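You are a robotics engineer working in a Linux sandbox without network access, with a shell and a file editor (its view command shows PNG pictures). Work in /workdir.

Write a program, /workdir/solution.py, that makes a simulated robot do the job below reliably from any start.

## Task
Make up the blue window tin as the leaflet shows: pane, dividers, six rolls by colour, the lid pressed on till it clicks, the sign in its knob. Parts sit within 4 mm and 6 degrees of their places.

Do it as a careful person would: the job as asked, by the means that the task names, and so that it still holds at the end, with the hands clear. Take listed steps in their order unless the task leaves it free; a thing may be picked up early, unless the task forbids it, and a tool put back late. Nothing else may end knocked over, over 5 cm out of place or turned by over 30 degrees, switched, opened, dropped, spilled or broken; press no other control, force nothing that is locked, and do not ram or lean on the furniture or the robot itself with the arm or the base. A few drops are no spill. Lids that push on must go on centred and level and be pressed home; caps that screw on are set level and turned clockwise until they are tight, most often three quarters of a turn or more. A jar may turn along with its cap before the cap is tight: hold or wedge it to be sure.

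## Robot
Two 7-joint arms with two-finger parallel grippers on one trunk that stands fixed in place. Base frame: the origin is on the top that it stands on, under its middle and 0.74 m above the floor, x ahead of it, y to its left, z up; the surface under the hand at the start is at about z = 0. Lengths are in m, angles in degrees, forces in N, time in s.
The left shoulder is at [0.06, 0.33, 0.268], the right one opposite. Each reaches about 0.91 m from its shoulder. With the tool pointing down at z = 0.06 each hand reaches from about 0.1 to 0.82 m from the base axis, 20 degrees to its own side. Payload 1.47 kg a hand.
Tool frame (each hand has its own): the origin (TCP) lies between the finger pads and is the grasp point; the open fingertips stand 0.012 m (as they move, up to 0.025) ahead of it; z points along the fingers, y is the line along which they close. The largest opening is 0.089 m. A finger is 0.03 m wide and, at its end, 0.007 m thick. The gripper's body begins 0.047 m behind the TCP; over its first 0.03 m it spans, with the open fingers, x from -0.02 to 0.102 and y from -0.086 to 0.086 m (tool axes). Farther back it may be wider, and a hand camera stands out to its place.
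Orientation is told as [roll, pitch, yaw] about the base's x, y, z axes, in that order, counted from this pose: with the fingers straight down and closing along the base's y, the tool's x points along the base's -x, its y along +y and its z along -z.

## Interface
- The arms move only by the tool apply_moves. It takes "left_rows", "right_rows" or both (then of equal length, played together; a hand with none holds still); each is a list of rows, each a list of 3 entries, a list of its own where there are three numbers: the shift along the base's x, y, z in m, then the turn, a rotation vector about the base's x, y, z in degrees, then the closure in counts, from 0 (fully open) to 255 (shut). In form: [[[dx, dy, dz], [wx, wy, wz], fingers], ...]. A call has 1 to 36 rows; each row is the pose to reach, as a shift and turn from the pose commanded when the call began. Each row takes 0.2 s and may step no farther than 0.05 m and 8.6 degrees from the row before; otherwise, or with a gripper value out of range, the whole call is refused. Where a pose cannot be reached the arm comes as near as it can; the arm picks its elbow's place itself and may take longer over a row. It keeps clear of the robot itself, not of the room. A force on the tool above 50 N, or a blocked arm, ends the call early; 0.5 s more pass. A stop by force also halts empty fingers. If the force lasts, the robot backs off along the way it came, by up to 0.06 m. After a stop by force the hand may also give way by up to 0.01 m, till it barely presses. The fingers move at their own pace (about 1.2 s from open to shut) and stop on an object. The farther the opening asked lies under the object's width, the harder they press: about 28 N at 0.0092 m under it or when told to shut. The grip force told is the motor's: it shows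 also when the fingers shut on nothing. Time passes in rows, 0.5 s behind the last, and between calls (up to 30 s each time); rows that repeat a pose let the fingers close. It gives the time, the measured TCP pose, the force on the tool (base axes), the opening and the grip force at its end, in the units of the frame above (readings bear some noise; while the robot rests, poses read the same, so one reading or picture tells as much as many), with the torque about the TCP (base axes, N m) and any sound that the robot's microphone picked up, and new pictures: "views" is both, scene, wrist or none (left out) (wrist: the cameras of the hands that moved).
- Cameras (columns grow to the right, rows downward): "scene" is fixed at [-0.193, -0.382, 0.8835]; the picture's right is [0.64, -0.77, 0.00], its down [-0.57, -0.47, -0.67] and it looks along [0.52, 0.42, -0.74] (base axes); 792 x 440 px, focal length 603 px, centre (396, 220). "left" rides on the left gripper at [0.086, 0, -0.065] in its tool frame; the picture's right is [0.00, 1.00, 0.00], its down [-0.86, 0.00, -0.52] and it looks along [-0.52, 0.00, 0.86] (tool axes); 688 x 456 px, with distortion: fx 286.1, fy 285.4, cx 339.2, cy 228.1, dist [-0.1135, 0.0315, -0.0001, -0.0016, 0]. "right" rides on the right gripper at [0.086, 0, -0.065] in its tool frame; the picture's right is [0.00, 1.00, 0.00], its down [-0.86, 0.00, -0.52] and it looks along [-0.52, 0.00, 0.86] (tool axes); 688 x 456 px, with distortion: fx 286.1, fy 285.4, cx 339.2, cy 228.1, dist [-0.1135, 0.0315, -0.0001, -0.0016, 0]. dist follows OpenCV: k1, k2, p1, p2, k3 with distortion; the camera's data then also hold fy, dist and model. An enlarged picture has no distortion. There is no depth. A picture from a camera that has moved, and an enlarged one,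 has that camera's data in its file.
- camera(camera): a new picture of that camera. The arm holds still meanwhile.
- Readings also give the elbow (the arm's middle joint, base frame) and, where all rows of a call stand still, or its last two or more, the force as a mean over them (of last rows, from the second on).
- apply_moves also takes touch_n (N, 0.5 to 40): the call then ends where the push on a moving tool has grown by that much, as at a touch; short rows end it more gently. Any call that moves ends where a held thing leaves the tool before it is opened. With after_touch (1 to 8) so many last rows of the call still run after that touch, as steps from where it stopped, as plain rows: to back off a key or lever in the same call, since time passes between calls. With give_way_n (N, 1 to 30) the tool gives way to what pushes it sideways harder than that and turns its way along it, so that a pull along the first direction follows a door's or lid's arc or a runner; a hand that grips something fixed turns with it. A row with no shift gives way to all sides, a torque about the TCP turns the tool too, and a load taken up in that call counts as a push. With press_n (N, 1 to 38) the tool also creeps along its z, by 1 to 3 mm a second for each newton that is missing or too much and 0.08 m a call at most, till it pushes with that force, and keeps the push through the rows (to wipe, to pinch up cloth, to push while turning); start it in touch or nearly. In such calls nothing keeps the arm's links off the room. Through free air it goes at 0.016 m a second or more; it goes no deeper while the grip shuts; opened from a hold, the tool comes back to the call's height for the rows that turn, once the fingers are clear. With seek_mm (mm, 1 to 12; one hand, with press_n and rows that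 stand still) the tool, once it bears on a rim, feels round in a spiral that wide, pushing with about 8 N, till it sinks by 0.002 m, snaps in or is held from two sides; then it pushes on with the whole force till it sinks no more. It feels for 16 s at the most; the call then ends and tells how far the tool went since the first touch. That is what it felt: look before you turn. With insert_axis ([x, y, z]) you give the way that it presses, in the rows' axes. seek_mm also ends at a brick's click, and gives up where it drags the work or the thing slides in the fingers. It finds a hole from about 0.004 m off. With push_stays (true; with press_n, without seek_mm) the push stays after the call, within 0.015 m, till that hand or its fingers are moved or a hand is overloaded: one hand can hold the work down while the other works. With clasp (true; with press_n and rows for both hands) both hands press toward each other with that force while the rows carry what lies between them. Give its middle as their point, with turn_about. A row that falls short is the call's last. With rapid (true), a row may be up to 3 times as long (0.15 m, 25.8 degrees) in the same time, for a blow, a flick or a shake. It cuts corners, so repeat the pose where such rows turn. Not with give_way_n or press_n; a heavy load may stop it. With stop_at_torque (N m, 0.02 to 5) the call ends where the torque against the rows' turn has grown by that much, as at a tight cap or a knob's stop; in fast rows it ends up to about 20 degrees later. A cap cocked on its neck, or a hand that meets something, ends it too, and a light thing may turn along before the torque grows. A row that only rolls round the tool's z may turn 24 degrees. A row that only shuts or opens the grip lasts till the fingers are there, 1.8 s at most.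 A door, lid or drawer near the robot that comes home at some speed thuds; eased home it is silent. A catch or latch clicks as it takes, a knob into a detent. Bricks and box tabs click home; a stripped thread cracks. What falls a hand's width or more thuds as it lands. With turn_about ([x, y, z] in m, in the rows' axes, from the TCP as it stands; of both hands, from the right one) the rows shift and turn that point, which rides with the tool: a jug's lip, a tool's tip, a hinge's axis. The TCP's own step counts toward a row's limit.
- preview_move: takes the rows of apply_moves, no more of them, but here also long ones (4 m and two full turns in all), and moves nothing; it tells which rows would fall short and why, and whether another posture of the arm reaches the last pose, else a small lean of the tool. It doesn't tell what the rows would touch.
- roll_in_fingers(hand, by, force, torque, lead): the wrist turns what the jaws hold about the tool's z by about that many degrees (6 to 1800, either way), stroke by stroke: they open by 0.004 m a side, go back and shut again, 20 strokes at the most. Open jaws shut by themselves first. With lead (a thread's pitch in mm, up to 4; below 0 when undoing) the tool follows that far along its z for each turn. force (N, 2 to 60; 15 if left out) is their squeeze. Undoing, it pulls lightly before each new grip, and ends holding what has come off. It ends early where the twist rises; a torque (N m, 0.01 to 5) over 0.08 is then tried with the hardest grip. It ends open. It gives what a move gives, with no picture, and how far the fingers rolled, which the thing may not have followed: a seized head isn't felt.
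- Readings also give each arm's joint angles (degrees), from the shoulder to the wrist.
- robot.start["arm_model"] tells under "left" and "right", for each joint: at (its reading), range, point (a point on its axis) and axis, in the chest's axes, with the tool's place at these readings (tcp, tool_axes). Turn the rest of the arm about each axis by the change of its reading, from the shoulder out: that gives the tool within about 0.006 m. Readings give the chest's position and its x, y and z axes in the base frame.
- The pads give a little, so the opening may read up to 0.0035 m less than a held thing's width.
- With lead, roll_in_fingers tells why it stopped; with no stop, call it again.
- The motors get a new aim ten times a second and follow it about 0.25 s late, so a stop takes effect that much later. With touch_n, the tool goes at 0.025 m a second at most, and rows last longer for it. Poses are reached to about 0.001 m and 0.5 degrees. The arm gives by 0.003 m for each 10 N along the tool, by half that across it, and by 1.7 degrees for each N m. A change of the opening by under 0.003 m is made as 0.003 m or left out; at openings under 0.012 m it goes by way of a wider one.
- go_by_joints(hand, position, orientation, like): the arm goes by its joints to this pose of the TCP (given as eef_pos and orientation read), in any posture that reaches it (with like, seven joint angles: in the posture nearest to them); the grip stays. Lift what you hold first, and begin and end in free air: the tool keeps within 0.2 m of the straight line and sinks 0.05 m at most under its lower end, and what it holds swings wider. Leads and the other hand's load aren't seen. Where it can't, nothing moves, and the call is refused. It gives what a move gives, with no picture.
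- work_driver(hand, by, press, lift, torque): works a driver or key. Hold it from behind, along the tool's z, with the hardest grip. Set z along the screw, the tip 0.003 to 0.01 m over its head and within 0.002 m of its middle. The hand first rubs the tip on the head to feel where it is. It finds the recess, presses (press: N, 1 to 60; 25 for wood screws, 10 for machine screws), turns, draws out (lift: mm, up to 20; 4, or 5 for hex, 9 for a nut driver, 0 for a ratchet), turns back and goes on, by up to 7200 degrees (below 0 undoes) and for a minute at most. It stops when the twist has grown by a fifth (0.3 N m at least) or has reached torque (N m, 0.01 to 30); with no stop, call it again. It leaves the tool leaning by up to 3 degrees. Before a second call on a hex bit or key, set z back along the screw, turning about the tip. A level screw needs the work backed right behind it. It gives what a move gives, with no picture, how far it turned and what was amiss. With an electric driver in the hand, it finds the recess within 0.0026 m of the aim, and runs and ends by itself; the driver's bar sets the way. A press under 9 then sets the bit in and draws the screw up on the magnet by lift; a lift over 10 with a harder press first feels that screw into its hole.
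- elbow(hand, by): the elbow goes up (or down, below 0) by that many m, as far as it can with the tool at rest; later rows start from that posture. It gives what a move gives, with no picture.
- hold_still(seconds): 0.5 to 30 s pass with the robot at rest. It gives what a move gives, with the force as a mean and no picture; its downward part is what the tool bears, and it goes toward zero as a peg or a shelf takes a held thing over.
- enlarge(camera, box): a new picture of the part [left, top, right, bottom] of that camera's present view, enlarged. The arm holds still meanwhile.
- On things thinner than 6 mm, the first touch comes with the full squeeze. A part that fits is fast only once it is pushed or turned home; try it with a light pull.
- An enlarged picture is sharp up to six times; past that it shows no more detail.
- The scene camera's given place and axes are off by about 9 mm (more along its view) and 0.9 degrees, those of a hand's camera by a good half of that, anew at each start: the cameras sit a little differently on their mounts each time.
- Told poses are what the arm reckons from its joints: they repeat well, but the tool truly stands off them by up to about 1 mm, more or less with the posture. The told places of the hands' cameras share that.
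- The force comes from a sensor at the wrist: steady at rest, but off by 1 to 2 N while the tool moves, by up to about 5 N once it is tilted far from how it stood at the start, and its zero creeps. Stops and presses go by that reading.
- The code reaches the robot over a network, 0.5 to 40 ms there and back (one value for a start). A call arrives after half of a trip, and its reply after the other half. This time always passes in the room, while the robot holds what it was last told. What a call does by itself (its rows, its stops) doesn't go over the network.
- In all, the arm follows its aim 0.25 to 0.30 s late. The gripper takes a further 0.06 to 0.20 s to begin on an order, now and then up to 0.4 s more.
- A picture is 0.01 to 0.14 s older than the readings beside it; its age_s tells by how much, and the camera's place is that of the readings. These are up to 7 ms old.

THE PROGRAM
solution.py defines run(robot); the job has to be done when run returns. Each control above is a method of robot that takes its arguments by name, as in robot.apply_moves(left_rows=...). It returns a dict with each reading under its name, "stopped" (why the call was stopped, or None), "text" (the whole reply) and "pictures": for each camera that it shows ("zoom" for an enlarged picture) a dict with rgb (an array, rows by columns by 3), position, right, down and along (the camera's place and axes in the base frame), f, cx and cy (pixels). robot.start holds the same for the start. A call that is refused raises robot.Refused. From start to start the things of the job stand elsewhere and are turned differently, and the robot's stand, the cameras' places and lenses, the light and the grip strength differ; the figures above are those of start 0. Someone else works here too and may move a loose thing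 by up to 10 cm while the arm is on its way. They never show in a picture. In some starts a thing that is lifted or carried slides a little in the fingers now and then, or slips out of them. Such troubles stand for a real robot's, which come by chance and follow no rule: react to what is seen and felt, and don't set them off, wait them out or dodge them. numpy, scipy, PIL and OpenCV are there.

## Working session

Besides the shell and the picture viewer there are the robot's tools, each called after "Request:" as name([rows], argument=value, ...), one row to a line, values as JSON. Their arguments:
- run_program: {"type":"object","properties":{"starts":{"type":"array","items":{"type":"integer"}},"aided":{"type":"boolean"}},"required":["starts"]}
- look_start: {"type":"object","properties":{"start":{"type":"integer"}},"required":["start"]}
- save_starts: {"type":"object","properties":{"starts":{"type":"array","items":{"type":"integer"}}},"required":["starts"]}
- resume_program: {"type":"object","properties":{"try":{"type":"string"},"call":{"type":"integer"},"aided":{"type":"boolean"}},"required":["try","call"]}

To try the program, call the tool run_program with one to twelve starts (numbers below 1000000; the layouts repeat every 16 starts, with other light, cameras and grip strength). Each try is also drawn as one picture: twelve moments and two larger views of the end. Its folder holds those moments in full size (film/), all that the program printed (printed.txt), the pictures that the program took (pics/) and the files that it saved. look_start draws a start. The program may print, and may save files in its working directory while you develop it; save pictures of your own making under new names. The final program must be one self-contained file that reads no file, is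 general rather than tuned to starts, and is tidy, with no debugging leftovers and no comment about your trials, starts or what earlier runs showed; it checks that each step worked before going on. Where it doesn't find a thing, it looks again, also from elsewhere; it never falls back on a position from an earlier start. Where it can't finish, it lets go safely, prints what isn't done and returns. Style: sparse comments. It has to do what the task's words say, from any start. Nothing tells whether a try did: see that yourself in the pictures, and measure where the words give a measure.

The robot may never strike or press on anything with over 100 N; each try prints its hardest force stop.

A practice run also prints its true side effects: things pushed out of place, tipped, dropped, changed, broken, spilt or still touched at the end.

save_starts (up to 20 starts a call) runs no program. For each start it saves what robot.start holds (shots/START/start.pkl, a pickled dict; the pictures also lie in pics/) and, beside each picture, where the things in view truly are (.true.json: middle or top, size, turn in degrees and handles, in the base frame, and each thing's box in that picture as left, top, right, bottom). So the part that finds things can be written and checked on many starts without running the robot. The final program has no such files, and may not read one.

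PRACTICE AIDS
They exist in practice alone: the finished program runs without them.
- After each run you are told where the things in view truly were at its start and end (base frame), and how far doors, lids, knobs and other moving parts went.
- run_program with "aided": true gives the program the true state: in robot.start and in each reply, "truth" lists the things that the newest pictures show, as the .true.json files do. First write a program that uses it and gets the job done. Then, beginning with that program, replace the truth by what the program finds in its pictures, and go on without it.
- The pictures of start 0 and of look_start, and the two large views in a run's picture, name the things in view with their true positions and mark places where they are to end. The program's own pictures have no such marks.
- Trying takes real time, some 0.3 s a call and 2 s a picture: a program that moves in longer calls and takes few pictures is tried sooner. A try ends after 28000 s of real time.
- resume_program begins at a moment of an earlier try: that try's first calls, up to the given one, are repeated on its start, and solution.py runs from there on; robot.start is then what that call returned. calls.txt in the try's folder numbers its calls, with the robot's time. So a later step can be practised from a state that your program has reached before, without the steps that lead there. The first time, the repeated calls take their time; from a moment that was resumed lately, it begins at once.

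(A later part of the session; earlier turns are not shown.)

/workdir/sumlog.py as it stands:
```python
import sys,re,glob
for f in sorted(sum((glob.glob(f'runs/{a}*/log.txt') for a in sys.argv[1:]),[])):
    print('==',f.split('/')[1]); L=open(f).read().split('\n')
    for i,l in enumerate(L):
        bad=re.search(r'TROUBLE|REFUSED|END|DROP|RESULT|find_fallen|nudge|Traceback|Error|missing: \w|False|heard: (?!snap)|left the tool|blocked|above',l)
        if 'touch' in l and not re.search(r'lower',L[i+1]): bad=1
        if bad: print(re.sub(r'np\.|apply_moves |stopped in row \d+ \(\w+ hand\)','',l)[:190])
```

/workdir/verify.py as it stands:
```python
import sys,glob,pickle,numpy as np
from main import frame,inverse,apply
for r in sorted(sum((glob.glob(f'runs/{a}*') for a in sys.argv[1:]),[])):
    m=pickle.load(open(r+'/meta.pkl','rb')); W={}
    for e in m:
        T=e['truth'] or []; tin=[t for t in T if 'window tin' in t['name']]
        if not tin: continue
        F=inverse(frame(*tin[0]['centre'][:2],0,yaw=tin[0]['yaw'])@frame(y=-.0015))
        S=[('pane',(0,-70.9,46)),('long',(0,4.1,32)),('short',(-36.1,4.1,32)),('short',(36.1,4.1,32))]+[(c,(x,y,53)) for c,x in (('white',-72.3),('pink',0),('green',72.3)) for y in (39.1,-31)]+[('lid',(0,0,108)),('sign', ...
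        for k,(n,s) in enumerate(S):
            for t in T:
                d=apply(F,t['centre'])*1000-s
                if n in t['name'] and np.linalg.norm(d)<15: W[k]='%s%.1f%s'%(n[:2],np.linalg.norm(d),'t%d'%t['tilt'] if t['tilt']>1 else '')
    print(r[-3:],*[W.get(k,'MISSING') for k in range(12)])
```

Request:
run_program(starts=[339,348,350,351,352,353,354,355], aided=true)

```text
start 339: the program ran to its end; ended at 1197 s after 672 calls; force stops 0; side effects: none; picture: runs/029_start339/film.png
truly, at the start (base frame, m): blue window tin middle [0.225, 0.0, 0.045], turned -155.0 degrees; window pane middle [0.433, 0.293, 0.05], turned -85.0 degrees; long divider middle [0.384, 0.288, 0.036], turned -85.0 degrees; short divider middle [0.287, 0.249, 0.036], turned -85.0 degrees; short divider middle [0.331, 0.313, 0.036], turned -85.0 degrees; yellow sign middle [0.234, 0.274, 0.036], turned -85.0 degrees; white cracker roll middle [0.41, -0.309, 0.057], turned -65.0 degrees; white cracker roll middle [0.512, -0.37, 0.057], turned -25.0 degrees; pink cracker roll middle [0.432, -0.391, 0.057], turned -25.0 degrees; pink cracker roll middle [0.496, -0.099, 0.049], turned 6.0 degrees; green cracker roll middle [0.388, -0.227, 0.057], turned -105.0 degrees; green cracker roll middle [0.489, -0.287, 0.057], turned -65.0 degrees; blue tin lid middle [0.283, -0.343, 0.038], turned -75.0 degrees; roll board middle [0.36, -0.322, 0.004], turned -75.0 degrees; cracker tin leaflet middle [0.612, 0.076, 0.133], turned -83.0 degrees; slotted board middle [0.334, 0.283, 0.011], turned -85.0 degrees
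truly, at the end (base frame, m): blue window tin middle [0.226, -0.001, 0.045], turned -155.0 degrees; yellow sign middle [0.226, 0.001, 0.151], turned 25.0 degrees; blue tin lid middle [0.226, 0.001, 0.108], turned 25.0 degrees; roll board middle [0.36, -0.322, 0.004], turned -75.0 degrees; slotted board middle [0.335, 0.283, 0.011], turned -84.0 degrees
The tin is made up.

start 348: the program ran to its end; ended at 1334 s after 712 calls; force stops 0; side effects: none; picture: runs/029_start348/film.png
truly, at the start (base frame, m): blue window tin middle [0.273, 0.016, 0.045], turned 166.0 degrees; window pane middle [0.413, 0.335, 0.05], turned -86.0 degrees; long divider middle [0.363, 0.332, 0.036], turned -86.0 degrees; short divider middle [0.265, 0.296, 0.036], turned -86.0 degrees; short divider middle [0.311, 0.359, 0.036], turned -86.0 degrees; yellow sign middle [0.213, 0.322, 0.036], turned -86.0 degrees; white cracker roll middle [0.403, -0.309, 0.057], turned -168.0 degrees; white cracker roll middle [0.524, -0.447, 0.025], turned 2.0 degrees; pink cracker roll middle [0.431, -0.476, 0.025], turned -2.0 degrees; pink cracker roll middle [0.491, -0.141, 0.057], turned 100.0 degrees; green cracker roll middle [0.413, -0.198, 0.057], turned -137.0 degrees; green cracker roll middle [0.522, -0.221, 0.057], turned 59.0 degrees; blue tin lid middle [0.239, -0.245, 0.036], turned 104.0 degrees; roll board middle [0.37, -0.266, 0.004], turned -84.0 degrees; cracker tin leaflet middle [0.605, 0.071, 0.133], turned -84.0 degrees
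truly, at the end (base frame, m): blue window tin middle [0.274, 0.015, 0.045], turned 166.0 degrees; window pane middle [0.29, 0.085, 0.046], turned -14.0 degrees; long divider middle [0.273, 0.013, 0.032], turned -14.0 degrees; short divider middle [0.308, 0.005, 0.032], turned -104.0 degrees; short divider middle [0.237, 0.021, 0.032], turned 76.0 degrees; yellow sign middle [0.274, 0.017, 0.151], turned 166.0 degrees; white cracker roll middle [0.351, 0.029, 0.053], turned -48.0 degrees; pink cracker roll middle [0.28, 0.046, 0.053], turned -70.0 degrees; pink cracker roll middle [0.264, -0.021, 0.053], turned 155.0 degrees; green cracker roll middle [0.211, 0.063, 0.053], turned 114.0 degrees; blue tin lid middle [0.274, 0.017, 0.108], turned -14.0 degrees; slotted board middle [0.313, 0.329, 0.011], turned -86.0 degrees; roll board middle [0.37, -0.266, 0.004], turned -84.0 degrees
The tin is made up.

start 350: the program ran to its end; ended at 459 s after 299 calls; force stops 0; side effects: none; picture: runs/029_start350/film.png
truly, at the start (base frame, m): blue window tin middle [0.25, 0.144, 0.045], turned -175.0 degrees; window pane middle [0.452, 0.444, 0.05], turned -94.0 degrees; long divider middle [0.402, 0.447, 0.036], turned -94.0 degrees; short divider middle [0.3, 0.424, 0.036], turned -94.0 degrees; short divider middle [0.354, 0.48, 0.036], turned -94.0 degrees; yellow sign middle [0.252, 0.457, 0.036], turned -94.0 degrees; white cracker roll middle [0.394, -0.136, 0.057], turned -79.0 degrees; white cracker roll middle [0.477, -0.22, 0.057], turned -39.0 degrees; pink cracker roll middle [0.395, -0.221, 0.057], turned -39.0 degrees; pink cracker roll middle [0.475, -0.05, 0.057], turned -119.0 degrees; green cracker roll middle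 [0.393, -0.051, 0.057], turned -119.0 degrees; green cracker roll middle [0.476, -0.135, 0.057], turned -79.0 degrees; blue tin lid middle [0.216, -0.148, 0.038], turned 173.0 degrees; roll board middle [0.342, -0.137, 0.004], turned -89.0 degrees; cracker tin leaflet middle [0.612, 0.185, 0.133], turned -90.0 degrees; slotted board middle [0.352, 0.451, 0.011], turned -94.0 degrees
truly, at the end (base frame, m): blue window tin middle [0.25, 0.144, 0.045], turned -175.0 degrees; window pane middle [0.421, 0.447, 0.048], turned -94.0 degrees; long divider middle [0.4, 0.448, 0.036], turned -94.0 degrees; short divider middle [0.3, 0.424, 0.036], turned -94.0 degrees; short divider middle [0.354, 0.48, 0.036], turned -94.0 degrees; yellow sign middle [0.252, 0.457, 0.036], turned -94.0 degrees; white cracker roll middle [0.394, -0.136, 0.057], turned -79.0 degrees; white cracker roll middle [0.477, -0.22, 0.057], turned -39.0 degrees; pink cracker roll middle [0.395, -0.221, 0.057], turned -39.0 degrees; pink cracker roll middle [0.475, -0.05, 0.057], turned -119.0 degrees; green cracker roll middle [0.393, -0.051, 0.057], turned -119.0 degrees; green cracker roll middle [0.476, -0.135, 0.057], turned -79.0 degrees; blue tin lid middle [0.216, -0.148, 0.038], turned 173.0 degrees; slotted board middle [0.352, 0.451, 0.011], turned -94.0 degrees; roll board middle [0.342, -0.137, 0.004], turned -89.0 degrees
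Trying again: the pane is not in the fingers.
Trying again: the left arm has no way there.
Trying again: the left arm has no way there.
Trying again: the left arm has no way there.
Trying again: the left arm has no way there.
Trying again: the left arm has no way there.
Trying again: the left arm has no way there.
Trying again: the left arm has no way there.
Not done: pane, long divider, short divider, short divider, white roll, white roll, pink roll, pink roll, green roll, green roll, lid, sign

start 351: the program ran to its end; ended at 2451 s after 1273 calls; force stops 0; side effects: none; picture: runs/029_start351/film.png
truly, at the start (base frame, m): blue window tin middle [0.269, 0.061, 0.045], turned -170.0 degrees; window pane middle [0.494, 0.342, 0.05], turned -82.0 degrees; long divider middle [0.445, 0.334, 0.036], turned -82.0 degrees; short divider middle [0.35, 0.29, 0.036], turned -82.0 degrees; short divider middle [0.391, 0.357, 0.036], turned -82.0 degrees; yellow sign middle [0.296, 0.312, 0.036], turned -82.0 degrees; white cracker roll middle [0.433, -0.271, 0.057], turned -80.0 degrees; white cracker roll middle [0.544, -0.379, 0.057], turned -52.0 degrees; pink cracker roll middle [0.433, -0.356, 0.057], turned -40.0 degrees; pink cracker roll middle [0.509, -0.07, 0.025], turned 1.0 degrees; green cracker roll middle [0.438, -0.199, 0.057], turned -175.0 degrees; green cracker roll middle [0.515, -0.27, 0.057], turned -80.0 degrees; blue tin lid middle [0.301, -0.271, 0.038], turned -90.0 degrees; roll board middle [0.381, -0.271, 0.004], turned -90.0 degrees; cracker tin leaflet middle [0.65, 0.04, 0.133], turned -90.0 degrees; slotted board middle [0.395, 0.327, 0.011], turned -82.0 degrees
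truly, at the end (base frame, m): blue window tin middle [0.27, 0.062, 0.045], turned -169.0 degrees; yellow sign middle [0.27, 0.064, 0.151], turned 11.0 degrees; blue tin lid middle [0.27, 0.064, 0.108], turned -169.0 degrees; roll board middle [0.381, -0.271, 0.004], turned -90.0 degrees; slotted board middle [0.394, 0.327, 0.011], turned -81.0 degrees
Trying again: the white roll is not in the fingers.
Trying again: the pink roll is not in the fingers.
Trying again: the hand met something beside the pink roll.
Trying again: the hand met something beside the pink roll.
Trying again: the hand met something beside the pink roll.
Trying again: the green roll is not where it was.
The tin is made up.

start 352: the program ran to its end; ended at 1884 s after 1006 calls; force stops 0; side effects: none; picture: runs/029_start352/film.png
truly, at the start (base frame, m): blue window tin middle [0.314, 0.148, 0.045], turned 152.0 degrees; window pane middle [0.493, 0.438, 0.05], turned -92.0 degrees; long divider middle [0.443, 0.44, 0.036], turned -92.0 degrees; short divider middle [0.342, 0.415, 0.036], turned -92.0 degrees; short divider middle [0.394, 0.473, 0.036], turned -92.0 degrees; yellow sign middle [0.293, 0.447, 0.036], turned -92.0 degrees; white cracker roll middle [0.386, -0.199, 0.057], turned 97.0 degrees; white cracker roll middle [0.458, -0.265, 0.057], turned 120.0 degrees; pink cracker roll middle [0.356, -0.355, 0.025], turned 174.0 degrees; pink cracker roll middle [0.471, -0.074, 0.057], turned -126.0 degrees; green cracker roll middle [0.379, -0.058, 0.057], turned 79.0 degrees; green cracker roll middle [0.462, -0.158, 0.057], turned -86.0 degrees; blue tin lid middle [0.209, -0.136, 0.038], turned 88.0 degrees; roll board middle [0.329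, -0.145, 0.004], turned -96.0 degrees; cracker tin leaflet middle [0.628, 0.136, 0.133], turned -96.0 degrees; slotted board middle [0.393, 0.443, 0.011], turned -92.0 degrees
truly, at the end (base frame, m): blue window tin middle [0.313, 0.148, 0.045], turned 152.0 degrees; window pane middle [0.348, 0.212, 0.046], turned 151.0 degrees; long divider middle [0.312, 0.146, 0.032], turned 151.0 degrees; short divider middle [0.344, 0.129, 0.032], turned 61.0 degrees; short divider middle [0.281, 0.164, 0.032], turned 61.0 degrees; yellow sign middle [0.291, 0.447, 0.036], turned -92.0 degrees; white cracker roll middle [0.359, 0.081, 0.053], turned 140.0 degrees; white cracker roll middle [0.393, 0.143, 0.053], turned -177.0 degrees; pink cracker roll middle [0.328, 0.175, 0.053], turned -152.0 degrees; pink cracker roll middle [0.296, 0.116, 0.053], turned -105.0 degrees; green cracker roll middle [0.232, 0.149, 0.053], turned 100.0 degrees; green cracker roll middle [0.69, -0.187, 0.025], turned 174.0 degrees; blue tin lid middle [0.209, -0.136, 0.038], turned 88.0 degrees; roll board middle [0.329, -0.145, 0.004], turned -96.0 degrees; slotted board middle [0.391, 0.443, 0.011], turned -92.0 degrees
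Trying again: the green roll is not in the fingers.
Not done: green roll, lid, sign

start 353: the program ran to its end; ended at 1127 s after 599 calls; force stops 0; side effects: none; picture: runs/029_start353/film.png
truly, at the start (base frame, m): blue window tin middle [0.264, 0.015, 0.045], turned 14.0 degrees; window pane middle [0.479, 0.307, 0.05], turned -84.0 degrees; long divider middle [0.429, 0.302, 0.036], turned -84.0 degrees; short divider middle [0.333, 0.261, 0.036], turned -84.0 degrees; short divider middle [0.376, 0.326, 0.036], turned -84.0 degrees; yellow sign middle [0.28, 0.286, 0.036], turned -84.0 degrees; white cracker roll middle [0.422, -0.288, 0.057], turned -80.0 degrees; white cracker roll middle [0.528, -0.405, 0.057], turned -15.0 degrees; pink cracker roll middle [0.441, -0.407, 0.057], turned 144.0 degrees; pink cracker roll middle [0.504, -0.203, 0.057], turned -120.0 degrees; green cracker roll middle [0.422, -0.203, 0.057], turned -120.0 degrees; green cracker roll middle [0.504, -0.288, 0.057], turned -80.0 degrees; blue tin lid middle [0.29, -0.288, 0.038], turned -90.0 degrees; cracker tin leaflet middle [0.637, 0.026, 0.133], turned -89.0 degrees; roll board middle [0.37, -0.288, 0.004], turned -90.0 degrees; slotted board middle [0.38, 0.296, 0.011], turned -84.0 degrees
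truly, at the end (base frame, m): blue window tin middle [0.264, 0.016, 0.045], turned 14.0 degrees; window pane middle [0.281, -0.055, 0.046], turned 14.0 degrees; short divider middle [0.228, 0.008, 0.032], turned -76.0 degrees; short divider middle [0.298, 0.025, 0.032], turned -76.0 degrees; yellow sign middle [0.264, 0.014, 0.151], turned 14.0 degrees; white cracker roll middle [0.202, -0.031, 0.053], turned 25.0 degrees; pink cracker roll middle [0.271, -0.016, 0.053], turned -18.0 degrees; green cracker roll middle [0.342, 0.0, 0.053], turned 25.0 degrees; blue tin lid middle [0.264, 0.014, 0.108], turned -166.0 degrees; roll board middle [0.37, -0.288, 0.004], turned -90.0 degrees; slotted board middle [0.378, 0.296, 0.011], turned -84.0 degrees
The tin is made up.

start 354: the program ran to its end; ended at 1250 s after 677 calls; force stops 0; side effects: none; picture: runs/029_start354/film.png
truly, at the start (base frame, m): blue window tin middle [0.214, 0.095, 0.045], turned 8.0 degrees; window pane middle [0.422, 0.351, 0.05], turned -93.0 degrees; long divider middle [0.372, 0.353, 0.036], turned -93.0 degrees; short divider middle [0.271, 0.328, 0.036], turned -93.0 degrees; short divider middle [0.323, 0.386, 0.036], turned -93.0 degrees; yellow sign middle [0.222, 0.36, 0.036], turned -93.0 degrees; white cracker roll middle [0.398, -0.251, 0.057], turned -78.0 degrees; white cracker roll middle [0.484, -0.333, 0.057], turned -38.0 degrees; pink cracker roll middle [0.402, -0.336, 0.057], turned -38.0 degrees; pink cracker roll middle [0.477, -0.163, 0.057], turned -118.0 degrees; green cracker roll middle [0.395, -0.166, 0.057], turned -118.0 degrees; green cracker roll middle [0.48, -0.248, 0.057], turned -78.0 degrees; blue tin lid middle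 [0.238, -0.22, 0.037], turned 90.0 degrees; cracker tin leaflet middle [0.61, 0.082, 0.133], turned -86.0 degrees; slotted board middle [0.322, 0.356, 0.011], turned -93.0 degrees; roll board middle [0.346, -0.253, 0.004], turned -88.0 degrees
truly, at the end (base frame, m): blue window tin middle [0.214, 0.096, 0.045], turned 8.0 degrees; window pane middle [0.223, 0.024, 0.046], turned -172.0 degrees; long divider middle [0.213, 0.098, 0.032], turned -172.0 degrees; short divider middle [0.249, 0.104, 0.032], turned 98.0 degrees; short divider middle [0.178, 0.094, 0.032], turned 97.0 degrees; yellow sign middle [0.215, 0.094, 0.151], turned -172.0 degrees; white cracker roll middle [0.147, 0.053, 0.053], turned 61.0 degrees; pink cracker roll middle [0.219, 0.064, 0.053], turned 61.0 degrees; green cracker roll middle [0.29, 0.074, 0.053], turned -1.0 degrees; blue tin lid middle [0.214, 0.094, 0.108], turned 8.0 degrees; roll board middle [0.346, -0.253, 0.004], turned -88.0 degrees; slotted board middle [0.321, 0.356, 0.011], turned -93.0 degrees
The tin is made up.

start 355: the program ran to its end; ended at 1410 s after 800 calls; force stops 0; side effects: none; picture: runs/029_start355/film.png
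truly, at the start (base frame, m): blue window tin middle [0.225, 0.0, 0.045], turned -155.0 degrees; window pane middle [0.433, 0.293, 0.05], turned -85.0 degrees; long divider middle [0.384, 0.288, 0.036], turned -85.0 degrees; short divider middle [0.287, 0.249, 0.036], turned -85.0 degrees; short divider middle [0.331, 0.313, 0.036], turned -85.0 degrees; yellow sign middle [0.234, 0.274, 0.036], turned -85.0 degrees; white cracker roll middle [0.41, -0.309, 0.057], turned -65.0 degrees; white cracker roll middle [0.512, -0.37, 0.057], turned -25.0 degrees; pink cracker roll middle [0.432, -0.391, 0.057], turned -25.0 degrees; pink cracker roll middle [0.496, -0.099, 0.049], turned 6.0 degrees; green cracker roll middle [0.388, -0.227, 0.057], turned -105.0 degrees; green cracker roll middle [0.489, -0.287, 0.057], turned -65.0 degrees; blue tin lid middle [0.283, -0.343, 0.038], turned -75.0 degrees; cracker tin leaflet middle [0.612, 0.076, 0.133], turned -83.0 degrees; roll board middle [0.36, -0.322, 0.004], turned -75.0 degrees; slotted board middle [0.334, 0.283, 0.011], turned -85.0 degrees
truly, at the end (base frame, m): blue window tin middle [0.225, 0.0, 0.045], turned -155.0 degrees; yellow sign middle [0.224, 0.002, 0.151], turned 26.0 degrees; blue tin lid middle [0.225, 0.002, 0.108], turned 25.0 degrees; roll board middle [0.36, -0.322, 0.004], turned -75.0 degrees; slotted board middle [0.332, 0.283, 0.011], turned -85.0 degrees
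Trying again: the long divider is not in the fingers.
The tin is made up.
```

```bash
cd /workdir && cat runs/029_start350/log.txt | cut -c1-330 | head -70; python3 verify.py 029
```

```text
    62 calibrate #42 ('left', [0.91, 0.72], '[0.4 -2.2 0.9]', '[-0.2 -0.1 -0.4]', '[250.2 146.3 0.0][0.0 0.0 -175.0]', 'vs truth [-0.4 -0.8 -0.0] tilt 0')
    89 calibrate #58 ('right', [0.86, 0.66], '[0.1 4.4 7.8]', '[-0.3 0.2 -0.1]', '[249.6 146.7 0.0][0.0 0.0 -175.4]', 'vs truth [0.2 -1.2 -0.0] tilt 0')
    89 find_parts #58  missing: 
   113 review #70 left 0.93 [250.0 146.4 0.0][0.0 0.0 -174.9] vs truth [-0.2 -0.9 -0.0] tilt 0
   129 inspect:pane #80 left [0.85, 0.58, 0.76, 0.06, 0.12] [452.5 445.2 8.0][0.0 0.0 86.7] vs truth [1.2 -0.5 -0.0] tilt 0
   150   #89 apply_moves left [451.9 444.9 214.0] F [0.5, 0.5, 0.1] w 0.0 stopped in row 5 (left hand): the held thing left the tool
   150 TROUBLE #89 pick:pane the pane is not in the fingers [0.99]
   152 recover #91 
   187 find_parts #118 pane None  missing: pane
   212 find_fallen:pane #130 [0.96, 0.96, 0.96, 0.6, 0.5, 0.62] [453.0 445.4 21.3][-50.6 0.0 86.5] vs truth [0.4 0.3 0.3] tilt 50
   237 review #142 left 0.91 [250.1 146.4 0.0][0.0 0.0 -174.9] vs truth [-0.4 -0.8 -0.0] tilt 0
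   252 inspect:pane #152 left [0.94, 0.61, 0.66, 0.92, 0.92, 0.78, 0.71, 0.66, 0.91] [453.3 445.5 21.0][-50.6 -0.1 86.5] vs truth [0.4 0.3 -0.1] tilt 50
   252   REFUSED #153 go_by_joints left [0.344 0.452 0.24 ] [ 51.   0. -93.] it found no way there; nothing moved
   252 TROUBLE #153 pick:pane the left arm has no way there []
   254 recover #154 
   270 review #166 left 0.92 [250.0 146.4 0.0][0.0 0.0 -174.9] vs truth [-0.2 -0.9 -0.0] tilt 0
   286 inspect:pane #176 left [0.96, 0.64, 0.64, 0.92, 0.93, 0.77, 0.7, 0.65, 0.93] [453.4 445.6 21.1][-50.5 -0.2 86.6] vs truth [0.5 0.2 -0.1] tilt 50
   286   REFUSED #177 go_by_joints left [0.344 0.452 0.24 ] [ 51.   0. -93.] it found no way there; nothing moved
   286 TROUBLE #177 pick:pane the left arm has no way there []
   287 recover #178 
   304 review #190 left 0.93 [250.0 146.4 0.0][0.0 0.0 -174.9] vs truth [-0.2 -0.8 -0.0] tilt 0
   320 inspect:pane #200 left [0.93, 0.63, 0.69, 0.9, 0.9, 0.77, 0.7, 0.67, 0.9] [453.2 445.8 21.2][-50.5 -0.0 86.6] vs truth [0.7 0.2 0.0] tilt 50
   320   REFUSED #201 go_by_joints left [0.344 0.452 0.24 ] [ 51.   0. -93.] it found no way there; nothing moved
   320 TROUBLE #201 pick:pane the left arm has no way there []
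   321 recover #202 
   338 review #214 left 0.93 [250.1 146.3 0.0][0.0 0.0 -174.9] vs truth [-0.3 -0.8 -0.0] tilt 0
   353 inspect:pane #224 left [0.93, 0.62, 0.67, 0.89, 0.91, 0.77, 0.7, 0.67, 0.89] [453.3 445.7 21.1][-50.5 -0.0 86.5] vs truth [0.6 0.2 -0.1] tilt 50
   353   REFUSED #225 go_by_joints left [0.344 0.452 0.24 ] [ 51.   0. -93.] it found no way there; nothing moved
   353 TROUBLE #225 pick:pane the left arm has no way there []
   354 recover #226 
   372 review #238 left 0.93 [250.0 146.3 0.0][0.0 0.0 -174.9] vs truth [-0.2 -0.8 -0.0] tilt 0
   387 inspect:pane #248 left [0.96, 0.57, 0.68, 0.94, 0.94, 0.76, 0.7, 0.67, 0.94] [453.2 445.6 21.0][-50.5 -0.1 86.5] vs truth [0.5 0.3 -0.0] tilt 50
   387   REFUSED #249 go_by_joints left [0.344 0.452 0.24 ] [ 51.   0. -93.] it found no way there; nothing moved
   387 TROUBLE #249 pick:pane the left arm has no way there []
   388 recover #250 
   405 review #262 left 0.93 [250.0 146.3 0.0][0.0 0.0 -174.9] vs truth [-0.2 -0.8 -0.0] tilt 0
   421 inspect:pane #272 left [0.95, 0.64, 0.64, 0.93, 0.92, 0.77, 0.7, 0.66, 0.93] [453.2 445.6 21.1][-50.5 -0.2 86.6] vs truth [0.5 0.3 -0.0] tilt 50
   421   REFUSED #273 go_by_joints left [0.344 0.452 0.24 ] [ 51.   0. -93.] it found no way there; nothing moved
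   421 TROUBLE #273 pick:pane the left arm has no way there []
   422 recover #274 
   439 review #286 left 0.93 [250.1 146.4 0.0][0.0 0.0 -174.9] vs truth [-0.3 -0.9 -0.0] tilt 0
   454 inspect:pane #296 left [0.94, 0.64, 0.67, 0.93, 0.93, 0.78, 0.72, 0.67, 0.92] [453.2 445.8 21.0][-50.6 -0.2 86.6] vs truth [0.7 0.4 -0.1] tilt 50
   454   REFUSED #297 go_by_joints left [0.344 0.452 0.24 ] [ 51.   0. -93.] it found no way there; nothing moved
   454 TROUBLE #297 pick:pane the left arm has no way there []
   456 recover #298 
   460 END mem 438 [('pane', 8), ('long divider', 0), ('short divider', 0), ('short divider', 0), ('white roll', 0), ('white roll', 0), ('pink roll', 0), ('pink roll', 0), ('green roll', 0), ('green roll', 0), ('lid', 0), ('sign', 0)]
339 pa0.7 lo1.6 sh1.1 sh0.9 wh0.8 wh0.2 pi1.5 pi0.9 gr0.7 gr0.3 li0.9 si0.9
348 pa1.5 lo0.6 sh1.3 sh1.4 wh1.0 wh1.0 pi1.0 pi1.9 gr0.2 gr1.2 li0.7 si0.7
350 MISSING MISSING MISSING MISSING MISSING MISSING MISSING MISSING MISSING MISSING MISSING MISSING
351 pa0.8 lo0.7 sh0.7 sh1.0 wh1.4 wh0.4 pi1.4 pi2.9 gr2.2 gr0.2 li0.6 si0.6
352 pa1.0 lo0.4 sh0.4 sh1.7 wh0.2 wh0.9 pi1.4 pi1.7 gr0.6 MISSING MISSING MISSING
353 pa0.9 lo1.6 sh1.8 sh2.3 wh1.3 wh2.0 pi0.5 pi1.0 gr1.0 gr2.0 li0.7 si0.7
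354 pa1.1 lo0.9 sh0.5 sh0.6 wh0.2 wh0.8 pi1.8 pi0.5 gr0.9 gr0.2 li0.6 si0.9
355 pa0.6 lo1.0 sh1.1 sh0.9 wh0.8 wh2.1 pi0.1 pi0.9 gr0.9 gr1.3 li0.9 si0.7
```

```bash
cd /workdir && python3 sumlog.py 029_start351 029_start352 029_start355 | cut -c1-200
```

```text
== 029_start351
   583   #309 right [433.0 -270.6 226.2] F [-0.2, 0.2, -0.6] w 0.0396 : the held thing left the tool
   583 TROUBLE #309 pick:white_roll the white roll is not in the fingers [0.92]
   768   #407 right [432.8 -355.4 240.5] F [-0.4, 0.0, -0.3] w 0.0401 heard: thud | : the held thing left the tool
   768 TROUBLE #407 pick:pink_roll the pink roll is not in the fingers [0.75]
   996   #528 right [445.5 -278.3 81.6] F [-0.2, 0.2, 0.8] w 0.0295 : touch
  1019 nudge:pink_roll #542 
  1052   #556 right [440.0 -279.0 81.9] F [0.2, 0.3, 0.0] w 0.03 : touch
  1073 nudge:pink_roll #569 
  1105   #583 right [466.3 -275.5 81.9] F [0.3, -0.1, 0.4] w 0.0295 : touch
  1127 nudge:pink_roll #596 
  1150   #608 right [488.3 -272.0 124.8] F [-0.5, 0.1, -0.2] w 0.06 : touch
  1152 TROUBLE #611 pick:pink_roll the hand met something beside the pink roll [0.78]
  1237 nudge:pink_roll #655 
  1296 nudge:pink_roll #682 
  1328   #696 right [481.2 -187.0 81.9] F [0.2, 0.0, 0.4] w 0.03 : touch
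  1350 nudge:pink_roll #709 
  1384   #724 right [508.7 -184.7 57.2] F [-0.3, 1.2, 0.1] w 0.0595 : touch
  1385 TROUBLE #725 pick:pink_roll the hand met something beside the pink roll [0.84]
  1445   #756 right [501.1 -185.2 81.8] F [0.4, 0.4, 0.2] w 0.03 : touch
  1467 nudge:pink_roll #769 
  1503   #783 right [520.4 -184.0 81.9] F [-0.1, -0.2, -0.2] w 0.03 : touch
  1523 nudge:pink_roll #796 
  1559   #810 right [539.8 -182.4 82.0] F [-0.1, -0.1, 0.6] w 0.0295 : touch
  1579 nudge:pink_roll #823 
  1613   #838 right [549.6 -182.2 60.0] F [0.0, 0.0, -0.4] w 0.06 : touch
  1614 TROUBLE #839 pick:pink_roll the hand met something beside the pink roll [0.8]
  1702 nudge:pink_roll #883 
  1736   #894 right [560.3 -154.9 47.7] F [-0.6, -0.5, 0.1] w 0.0 : touch
  1759 nudge:pink_roll #905 
  1793   #916 right [566.9 -188.9 48.3] F [0.0, -0.9, 0.6] w 0.0 : touch
  1816 nudge:pink_roll #927 
  2062 TROUBLE #1056 inspect:green_roll the green roll is not where it was [0.22]
  2451 END mem 381 [('white roll', 2), ('pink roll', 2), ('pink roll', 4), ('green roll', 2)]
== 029_start352
    83 find_parts #55  missing: short divider
   970   #512 right [461.8 -158.7 240.5] F [0.6, -0.3, -0.1] w 0.0398 heard: thud | : the held thing left the tool
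   970 TROUBLE #512 pick:green_roll the green roll is not in the fingers [0.87]
  1005 find_parts #538 green roll [377.4 -58.0 56.8][0.0 0.0 0.0] vs truth [-1.6 -0.0 -0.2] tilt 0 missing: green roll
  1150 find_parts #617  missing: green roll
  1176 find_fallen:green_roll #630 [0.22, 0.27, 0.35, 0.29, 0.35, 0.29] None 
  1197 check:green_roll #641 False [0.27, 0.28, 0.26, 0.26, 0.26, 0.26] False 
  1197 find_fallen:green_roll #641 [0.41, 0.39, 0.32, 0.37, 0.32, 0.27] None 
  1244 find_parts #669 green roll None  missing: green roll
  1269 find_fallen:green_roll #682 [0.36, 0.27, 0.3, 0.3, 0.31, 0.32] None 
  1296 check:green_roll #695 False [0.2, 0.28, 0.28, 0.21, 0.23, 0.23] False 
  1296 find_fallen:green_roll #695 [0.35, 0.33, 0.39, 0.35, 0.34, 0.32] None 
  1337 find_parts #720 green roll None  missing: green roll
  1362 find_fallen:green_roll #733 [0.31, 0.32, 0.31, 0.28, 0.35, 0.32] None 
  1384 check:green_roll #744 False [0.21, 0.22, 0.26, 0.23, 0.25, 0.28] False 
  1384 find_fallen:green_roll #744 [0.47, 0.38, 0.37, 0.36, 0.35, 0.35] None 
  1432 find_parts #772 green roll None  missing: green roll
  1458 find_fallen:green_roll #785 [0.35, 0.29, 0.33, 0.26, 0.28, 0.36] None 
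  1485 check:green_roll #798 False [0.18, 0.25, 0.21, 0.26, 0.22, 0.23] False 
  1485 find_fallen:green_roll #798 [0.38, 0.31, 0.29, 0.33, 0.27, 0.28] None 
  1529 find_parts #823 green roll None  missing: green roll
  1556 find_fallen:green_roll #836 [0.21, 0.3, 0.32, 0.26, 0.34, 0.31] None 
  1578 check:green_roll #847 False [0.3, 0.25, 0.26, 0.23, 0.32, 0.31] False 
  1578 find_fallen:green_roll #847 [0.31, 0.28, 0.43, 0.36, 0.35, 0.45] None 
  1626 find_parts #875 green roll None  missing: green roll
  1654 find_fallen:green_roll #888 [0.3, 0.35, 0.29, 0.32, 0.32, 0.29] None 
  1681 check:green_roll #901 False [0.18, 0.27, 0.25, 0.25, 0.22, 0.21] False 
  1681 find_fallen:green_roll #901 [0.36, 0.38, 0.36, 0.34, 0.34, 0.4] None 
  1723 find_parts #926 green roll None  missing: green roll
  1748 find_fallen:green_roll #939 [0.32, 0.36, 0.34, 0.29, 0.36, 0.27] None 
  1770 check:green_roll #950 False [0.24, 0.22, 0.26, 0.2, 0.26, 0.28] False 
  1770 find_fallen:green_roll #950 [0.4, 0.4, 0.32, 0.33, 0.3, 0.28] None 
  1818 find_parts #978 green roll None  missing: green roll
  1845 find_fallen:green_roll #991 [0.27, 0.34, 0.23, 0.29, 0.29, 0.28] None 
  1872 check:green_roll #1004 False [0.18, 0.23, 0.26, 0.26, 0.25, 0.25] False 
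  1872 find_fallen:green_roll #1004 [0.44, 0.36, 0.39, 0.38, 0.39, 0.36] None 
  1884 END mem 393 [('green roll', 2), ('green roll', 8), ('lid', 0), ('sign', 0)]
== 029_start355
   249   #143 left [382.3 288.1 171.2] F [0.2, 0.1, -0.7] w 0.0 : the held thing left the tool
   249 TROUBLE #143 pick:long_divider the long divider is not in the fingers [0.9]
  1306 check:sign #732 False [0.98, 0.98] [-1.0 0.0 -0.0][2.8 0.1 -0.1] vs truth [0.1 -0.6 -0.0] tilt 3
  1410 END mem 378 [('long divider', 2), ('sign', 2)]
```

View /workdir/runs/029_start352/film.png

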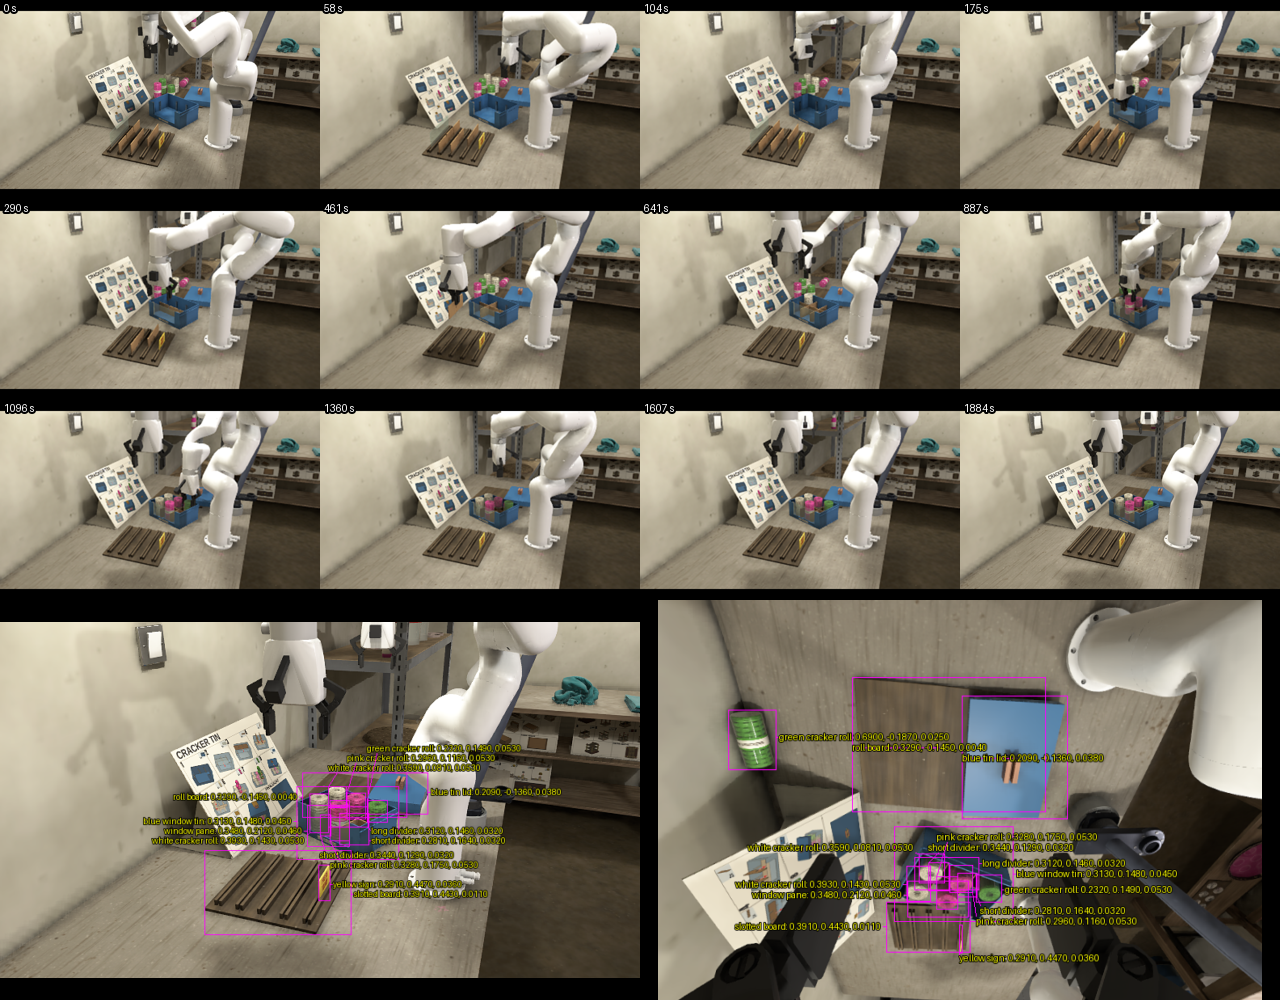

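```bash
cd /workdir && cat see.py; ls runs/029_start352/film; sed -n '/^   768/,/^  1900/p' runs/029_start351/log.txt | cut -c1-250 | head -90
```

```text
import sys
from off import *
# see.py cols scale run:lo-hi[:tag] ...
ims=[]
for a in sys.argv[3:]:
    r,rng,*tag=a.split(':'); lo,hi=map(int,rng.split('-')); R=Run(r); R.m=[e for e in R.m if lo<=e['n']<=hi]
    for v in R.views(tag[0] if tag else ''):
        im=v.picture['rgb'].copy(); cv2.putText(im,'%s #%d %s'%(r[-3:],v.e['n'],v.e['tag'][-22:]),(5,22),0,.7,(255,0,0),2); ims.append(im)
sheet(ims,int(sys.argv[1]),'v/a.png',float(sys.argv[2]))
00_0s.png
01_58s.png
02_104s.png
03_175s.png
04_290s.png
05_461s.png
06_641s.png
07_887s.png
08_1096s.png
09_1360s.png
10_1607s.png
11_1884s.png
   768   #407 apply_moves right [432.8 -355.4 240.5] F [-0.4, 0.0, -0.3] w 0.0401 heard: thud | stopped in row 5 (right hand): the held thing left the tool
   768 TROUBLE #407 pick:pink_roll the pink roll is not in the fingers [0.75]
   768 recover #407 
   803 find_parts #433 pink roll [509.2 -70.4 27.3][-89.7 90.0 0.0] vs truth [-2.3 -0.2 -0.4] tilt 90 missing: 
   826 check:white_roll #443 True [0.89, 0.88] [-0.2 0.7 -0.5][0.0 0.0 0.0] vs truth [0.4 -0.0 -0.5] tilt 0
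   826 check:white_roll #443 True [0.84, 0.84] [-0.5 0.5 -0.6][0.0 0.0 0.0] vs truth [-0.5 0.7 -0.6] tilt 0
   826 review #443 left 0.92 [269.0 61.9 0.0][0.0 0.0 -169.1] vs truth [-0.4 -0.4 -0.0] tilt 0
   847 inspect:pink_roll #455 right [0.72] [508.9 -69.9 24.8][-179.6 89.3 -88.6] vs truth [0.2 0.1 0.1] tilt 90
   872 pick:pink_roll #464 right [0.84] cost 1 tilt 1 0.0487 [-8.0 -0.0 0.0][-180.0 -90.0 0.0]
   878    crinkles 0.0046 [0.57]
   886    crinkles 0.0596 [0.77]
   912 hand_over:pink_roll #490 ([0.57, 0.77, 0.82], '[0.0 0.0 51.5][180.0 0.0 180.0]')
   916 tin_in_place #493 (np.True_, [0.91])
   940 lower #498 [0.1 -0.2 4.1][0.0 -0.3 0.1]
   958 check:white_roll #511 True [0.91, 0.9] [-0.3 0.7 -0.4][0.0 0.0 -0.0] vs truth [0.4 0.0 -0.4] tilt 0
   958 check:white_roll #511 True [0.86, 0.86] [-0.5 0.5 -0.4][0.0 0.0 -0.0] vs truth [-0.4 0.7 -0.4] tilt 0
   958 check:pink_roll #511 True [0.9, 0.9] [1.6 -0.2 -0.3][0.0 0.0 -0.0] vs truth [0.2 -0.4 -0.3] tilt 0
   958 review:pink_roll #511 left 0.92 [269.1 61.8 0.0][0.0 0.0 -169.1] vs truth [-0.4 -0.3 -0.0] tilt 0
   979 inspect:pink_roll #523 right [0.77] [443.2 -278.8 33.4][-1.3 89.7 96.8] vs truth [-0.4 0.8 0.3] tilt 90
   996   #528 apply_moves right [445.5 -278.3 81.6] F [-0.2, 0.2, 0.8] w 0.0295 stopped in row 9 (right hand): touch
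  1019 nudge:pink_roll #542 
  1033 inspect:pink_roll #551 right [0.79] [441.5 -279.0 33.1][-2.3 89.8 95.7] vs truth [-0.1 0.5 0.0] tilt 90
  1052   #556 apply_moves right [440.0 -279.0 81.9] F [0.2, 0.3, 0.0] w 0.03 stopped in row 10 (right hand): touch
  1073 nudge:pink_roll #569 
  1088 inspect:pink_roll #578 right [0.72] [467.9 -275.2 33.0][143.2 89.6 -118.5] vs truth [0.0 0.0 0.8] tilt 90
  1105   #583 apply_moves right [466.3 -275.5 81.9] F [0.3, -0.1, 0.4] w 0.0295 stopped in row 9 (right hand): touch
  1127 nudge:pink_roll #596 
  1142 inspect:pink_roll #605 right [0.7] [487.9 -272.2 32.8][155.2 89.4 -107.1] vs truth [0.2 0.0 0.8] tilt 90
  1150   #608 apply_moves right [488.3 -272.0 124.8] F [-0.5, 0.1, -0.2] w 0.06 stopped in row 5 (right hand): touch
  1152 TROUBLE #611 pick:pink_roll the hand met something beside the pink roll [0.78]
  1155 recover #613 
  1170 check:white_roll #625 True [0.89, 0.89] [-0.4 0.6 -0.3][0.0 0.0 0.0] vs truth [0.4 -0.2 -0.3] tilt 0
  1170 check:white_roll #625 True [0.89, 0.89] [-0.5 0.5 -0.5][0.0 0.0 0.0] vs truth [-0.4 0.5 -0.5] tilt 0
  1170 check:pink_roll #625 True [0.88, 0.89] [1.6 -0.3 -0.3][0.0 0.0 0.0] vs truth [0.2 -0.7 -0.3] tilt 0
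  1170 review #625 left 0.92 [268.9 61.7 0.0][0.0 0.0 -169.0] vs truth [-0.2 -0.2 -0.0] tilt 0
  1191 inspect:pink_roll #637 right [0.77] [479.2 -273.4 33.5][149.4 89.5 -112.6] vs truth [-0.5 0.7 0.7] tilt 90
  1237 nudge:pink_roll #655 
  1251 inspect:pink_roll #664 right [0.77] [484.5 -229.6 32.7][158.5 89.4 -110.0] vs truth [0.3 0.5 0.4] tilt 90
  1296 nudge:pink_roll #682 
  1311 inspect:pink_roll #691 right [0.76] [482.9 -186.8 32.4][154.1 89.3 -113.4] vs truth [0.6 1.1 0.2] tilt 90
  1328   #696 apply_moves right [481.2 -187.0 81.9] F [0.2, 0.0, 0.4] w 0.03 stopped in row 9 (right hand): touch
  1350 nudge:pink_roll #709 
  1365 inspect:pink_roll #718 right [0.84] [502.7 -185.2 32.7][161.1 88.9 -106.5] vs truth [0.3 0.2 0.8] tilt 90
  1384   #724 apply_moves right [508.7 -184.7 57.2] F [-0.3, 1.2, 0.1] w 0.0595 stopped in row 30 (right hand): touch
  1385 TROUBLE #725 pick:pink_roll the hand met something beside the pink roll [0.84]
  1388 recover #727 
  1406 check:white_roll #739 True [0.88, 0.89] [-0.3 0.7 -0.3][0.0 0.0 -0.0] vs truth [0.4 -0.1 -0.3] tilt 0
  1406 check:white_roll #739 True [0.89, 0.89] [-0.5 0.4 -0.4][0.0 0.0 -0.0] vs truth [-0.4 0.5 -0.4] tilt 0
  1406 check:pink_roll #739 True [0.94, 0.93] [1.7 -0.1 -0.5][0.0 0.0 -0.0] vs truth [0.2 -0.4 -0.5] tilt 0
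  1406 review #739 left 0.92 [269.0 61.8 0.0][0.0 0.0 -169.1] vs truth [-0.3 -0.3 -0.0] tilt 0
  1427 inspect:pink_roll #751 right [0.86] [502.7 -185.2 32.8][163.3 88.8 -104.4] vs truth [0.2 0.2 0.9] tilt 90
  1445   #756 apply_moves right [501.1 -185.2 81.8] F [0.4, 0.4, 0.2] w 0.03 stopped in row 9 (right hand): touch
  1467 nudge:pink_roll #769 
  1481 inspect:pink_roll #778 right [0.84] [522.2 -183.8 32.5][166.9 88.6 -100.8] vs truth [0.5 0.8 1.2] tilt 90
  1503   #783 apply_moves right [520.4 -184.0 81.9] F [-0.1, -0.2, -0.2] w 0.03 stopped in row 9 (right hand): touch
  1523 nudge:pink_roll #796 
  1538 inspect:pink_roll #805 right [0.82] [541.1 -182.6 32.5][157.5 89.4 -109.8] vs truth [0.5 0.9 0.4] tilt 90
  1559   #810 apply_moves right [539.8 -182.4 82.0] F [-0.1, -0.1, 0.6] w 0.0295 stopped in row 10 (right hand): touch
  1579 nudge:pink_roll #823 
  1594 inspect:pink_roll #832 right [0.8] [549.4 -182.3 32.2][38.0 89.1 134.5] vs truth [-0.2 0.6 0.8] tilt 88
  1613   #838 apply_moves right [549.6 -182.2 60.0] F [0.0, 0.0, -0.4] w 0.06 stopped in row 27 (right hand): touch
  1614 TROUBLE #839 pick:pink_roll the hand met something beside the pink roll [0.8]
  1618 recover #841 
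  1636 check:white_roll #853 True [0.88, 0.88] [-0.4 0.8 -0.4][0.0 0.0 -0.0] vs truth [0.4 0.1 -0.4] tilt 0
  1636 check:white_roll #853 True [0.89, 0.89] [-0.5 0.5 -0.5][0.0 0.0 -0.0] vs truth [-0.4 0.6 -0.5] tilt 0
  1636 check:pink_roll #853 True [0.92, 0.91] [1.7 -0.2 -0.5][0.0 0.0 -0.0] vs truth [0.3 -0.4 -0.5] tilt 0
  1636 review #853 left 0.92 [269.0 61.8 0.0][0.0 0.0 -169.0] vs truth [-0.4 -0.2 -0.0] tilt 0
  1657 inspect:pink_roll #865 right [0.82] [553.2 -182.7 31.1][9.5 87.4 106.8] vs truth [-0.1 0.8 0.4] tilt 87
  1702 nudge:pink_roll #883 
  1715 inspect:pink_roll #889 right [0.84] [572.9 -223.8 24.0][-170.0 88.9 -69.7] vs truth [1.0 0.1 0.2] tilt 90
  1736   #894 apply_moves right [560.3 -154.9 47.7] F [-0.6, -0.5, 0.1] w 0.0 stopped in row 5 (right hand): touch
  1759 nudge:pink_roll #905 
  1772 inspect:pink_roll #911 right [0.82] [581.2 -266.5 24.1][-149.0 89.6 -48.8] vs truth [0.9 -0.3 0.5] tilt 90
  1793   #916 apply_moves right [566.9 -188.9 48.3] F [0.0, -0.9, 0.6] w 0.0 stopped in row 10 (right hand): touch
  1816 nudge:pink_roll #927 
  1829 inspect:pink_roll #933 right [0.8] [588.6 -308.3 24.1][-168.5 88.9 -67.5] vs truth [0.9 0.3 0.8] tilt 90
  1851 pick:pink_roll #942 right [0.61] cost 2 tilt 1 0.0487 [-8.0 -0.0 -0.0][-0.2 90.0 0.0]
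  1856    crinkles 0.0591 [0.5]
  1864    crinkles 0.0039 [0.41]
  1890 hand_over:pink_roll #968 ([0.5, 0.41, 0.85], '[0.0 0.0 51.5][180.0 0.0 180.0]')
  1895 tin_in_place #972 (np.True_, [0.87])
  1919 lower #977 [0.0 0.0 3.7][0.0 0.0 0.0]
  1938 check:white_roll #991 True [0.9, 0.89] [-0.3 0.7 -0.4][0.0 0.0 -0.0] vs truth [0.4 -0.0 -0.4] tilt 0
  1938 check:white_roll #991 True [0.88, 0.88] [-0.5 0.5 -0.4][0.0 0.0 -0.0] vs truth [-0.5 0.6 -0.4] tilt 0
  1938 check:pink_roll #991 True [0.93, 0.93] [1.7 -0.2 -0.4][0.0 0.0 -0.0] vs truth [0.2 -0.5 -0.4] tilt 0
  1938 check:pink_roll #991 True [0.91, 0.91] [2.4 -0.8 -0.9][0.0 0.0 -0.0] vs truth [0.2 -0.3 -0.9] tilt 0
  1938 review:pink_roll #991 left 0.91 [269.0 61.8 0.0][0.0 0.0 -169.1] vs truth [-0.3 -0.3 -0.0] tilt 0
  1962 check:white_roll #1005 True [0.89, 0.89] [-0.2 0.6 0.2][0.0 0.0 -0.0] vs truth [0.1 -0.2 0.2] tilt 0
  1962 check:white_roll #1005 True [0.87, 0.87] [-0.3 0.4 0.2][0.0 0.0 -0.0] vs truth [-0.6 0.3 0.2] tilt 0
  1962 check:pink_roll #1005 True [0.89, 0.89] [1.7 -0.1 0.3][0.0 0.0 -0.0] vs truth [-0.0 -0.4 0.3] tilt 0
```

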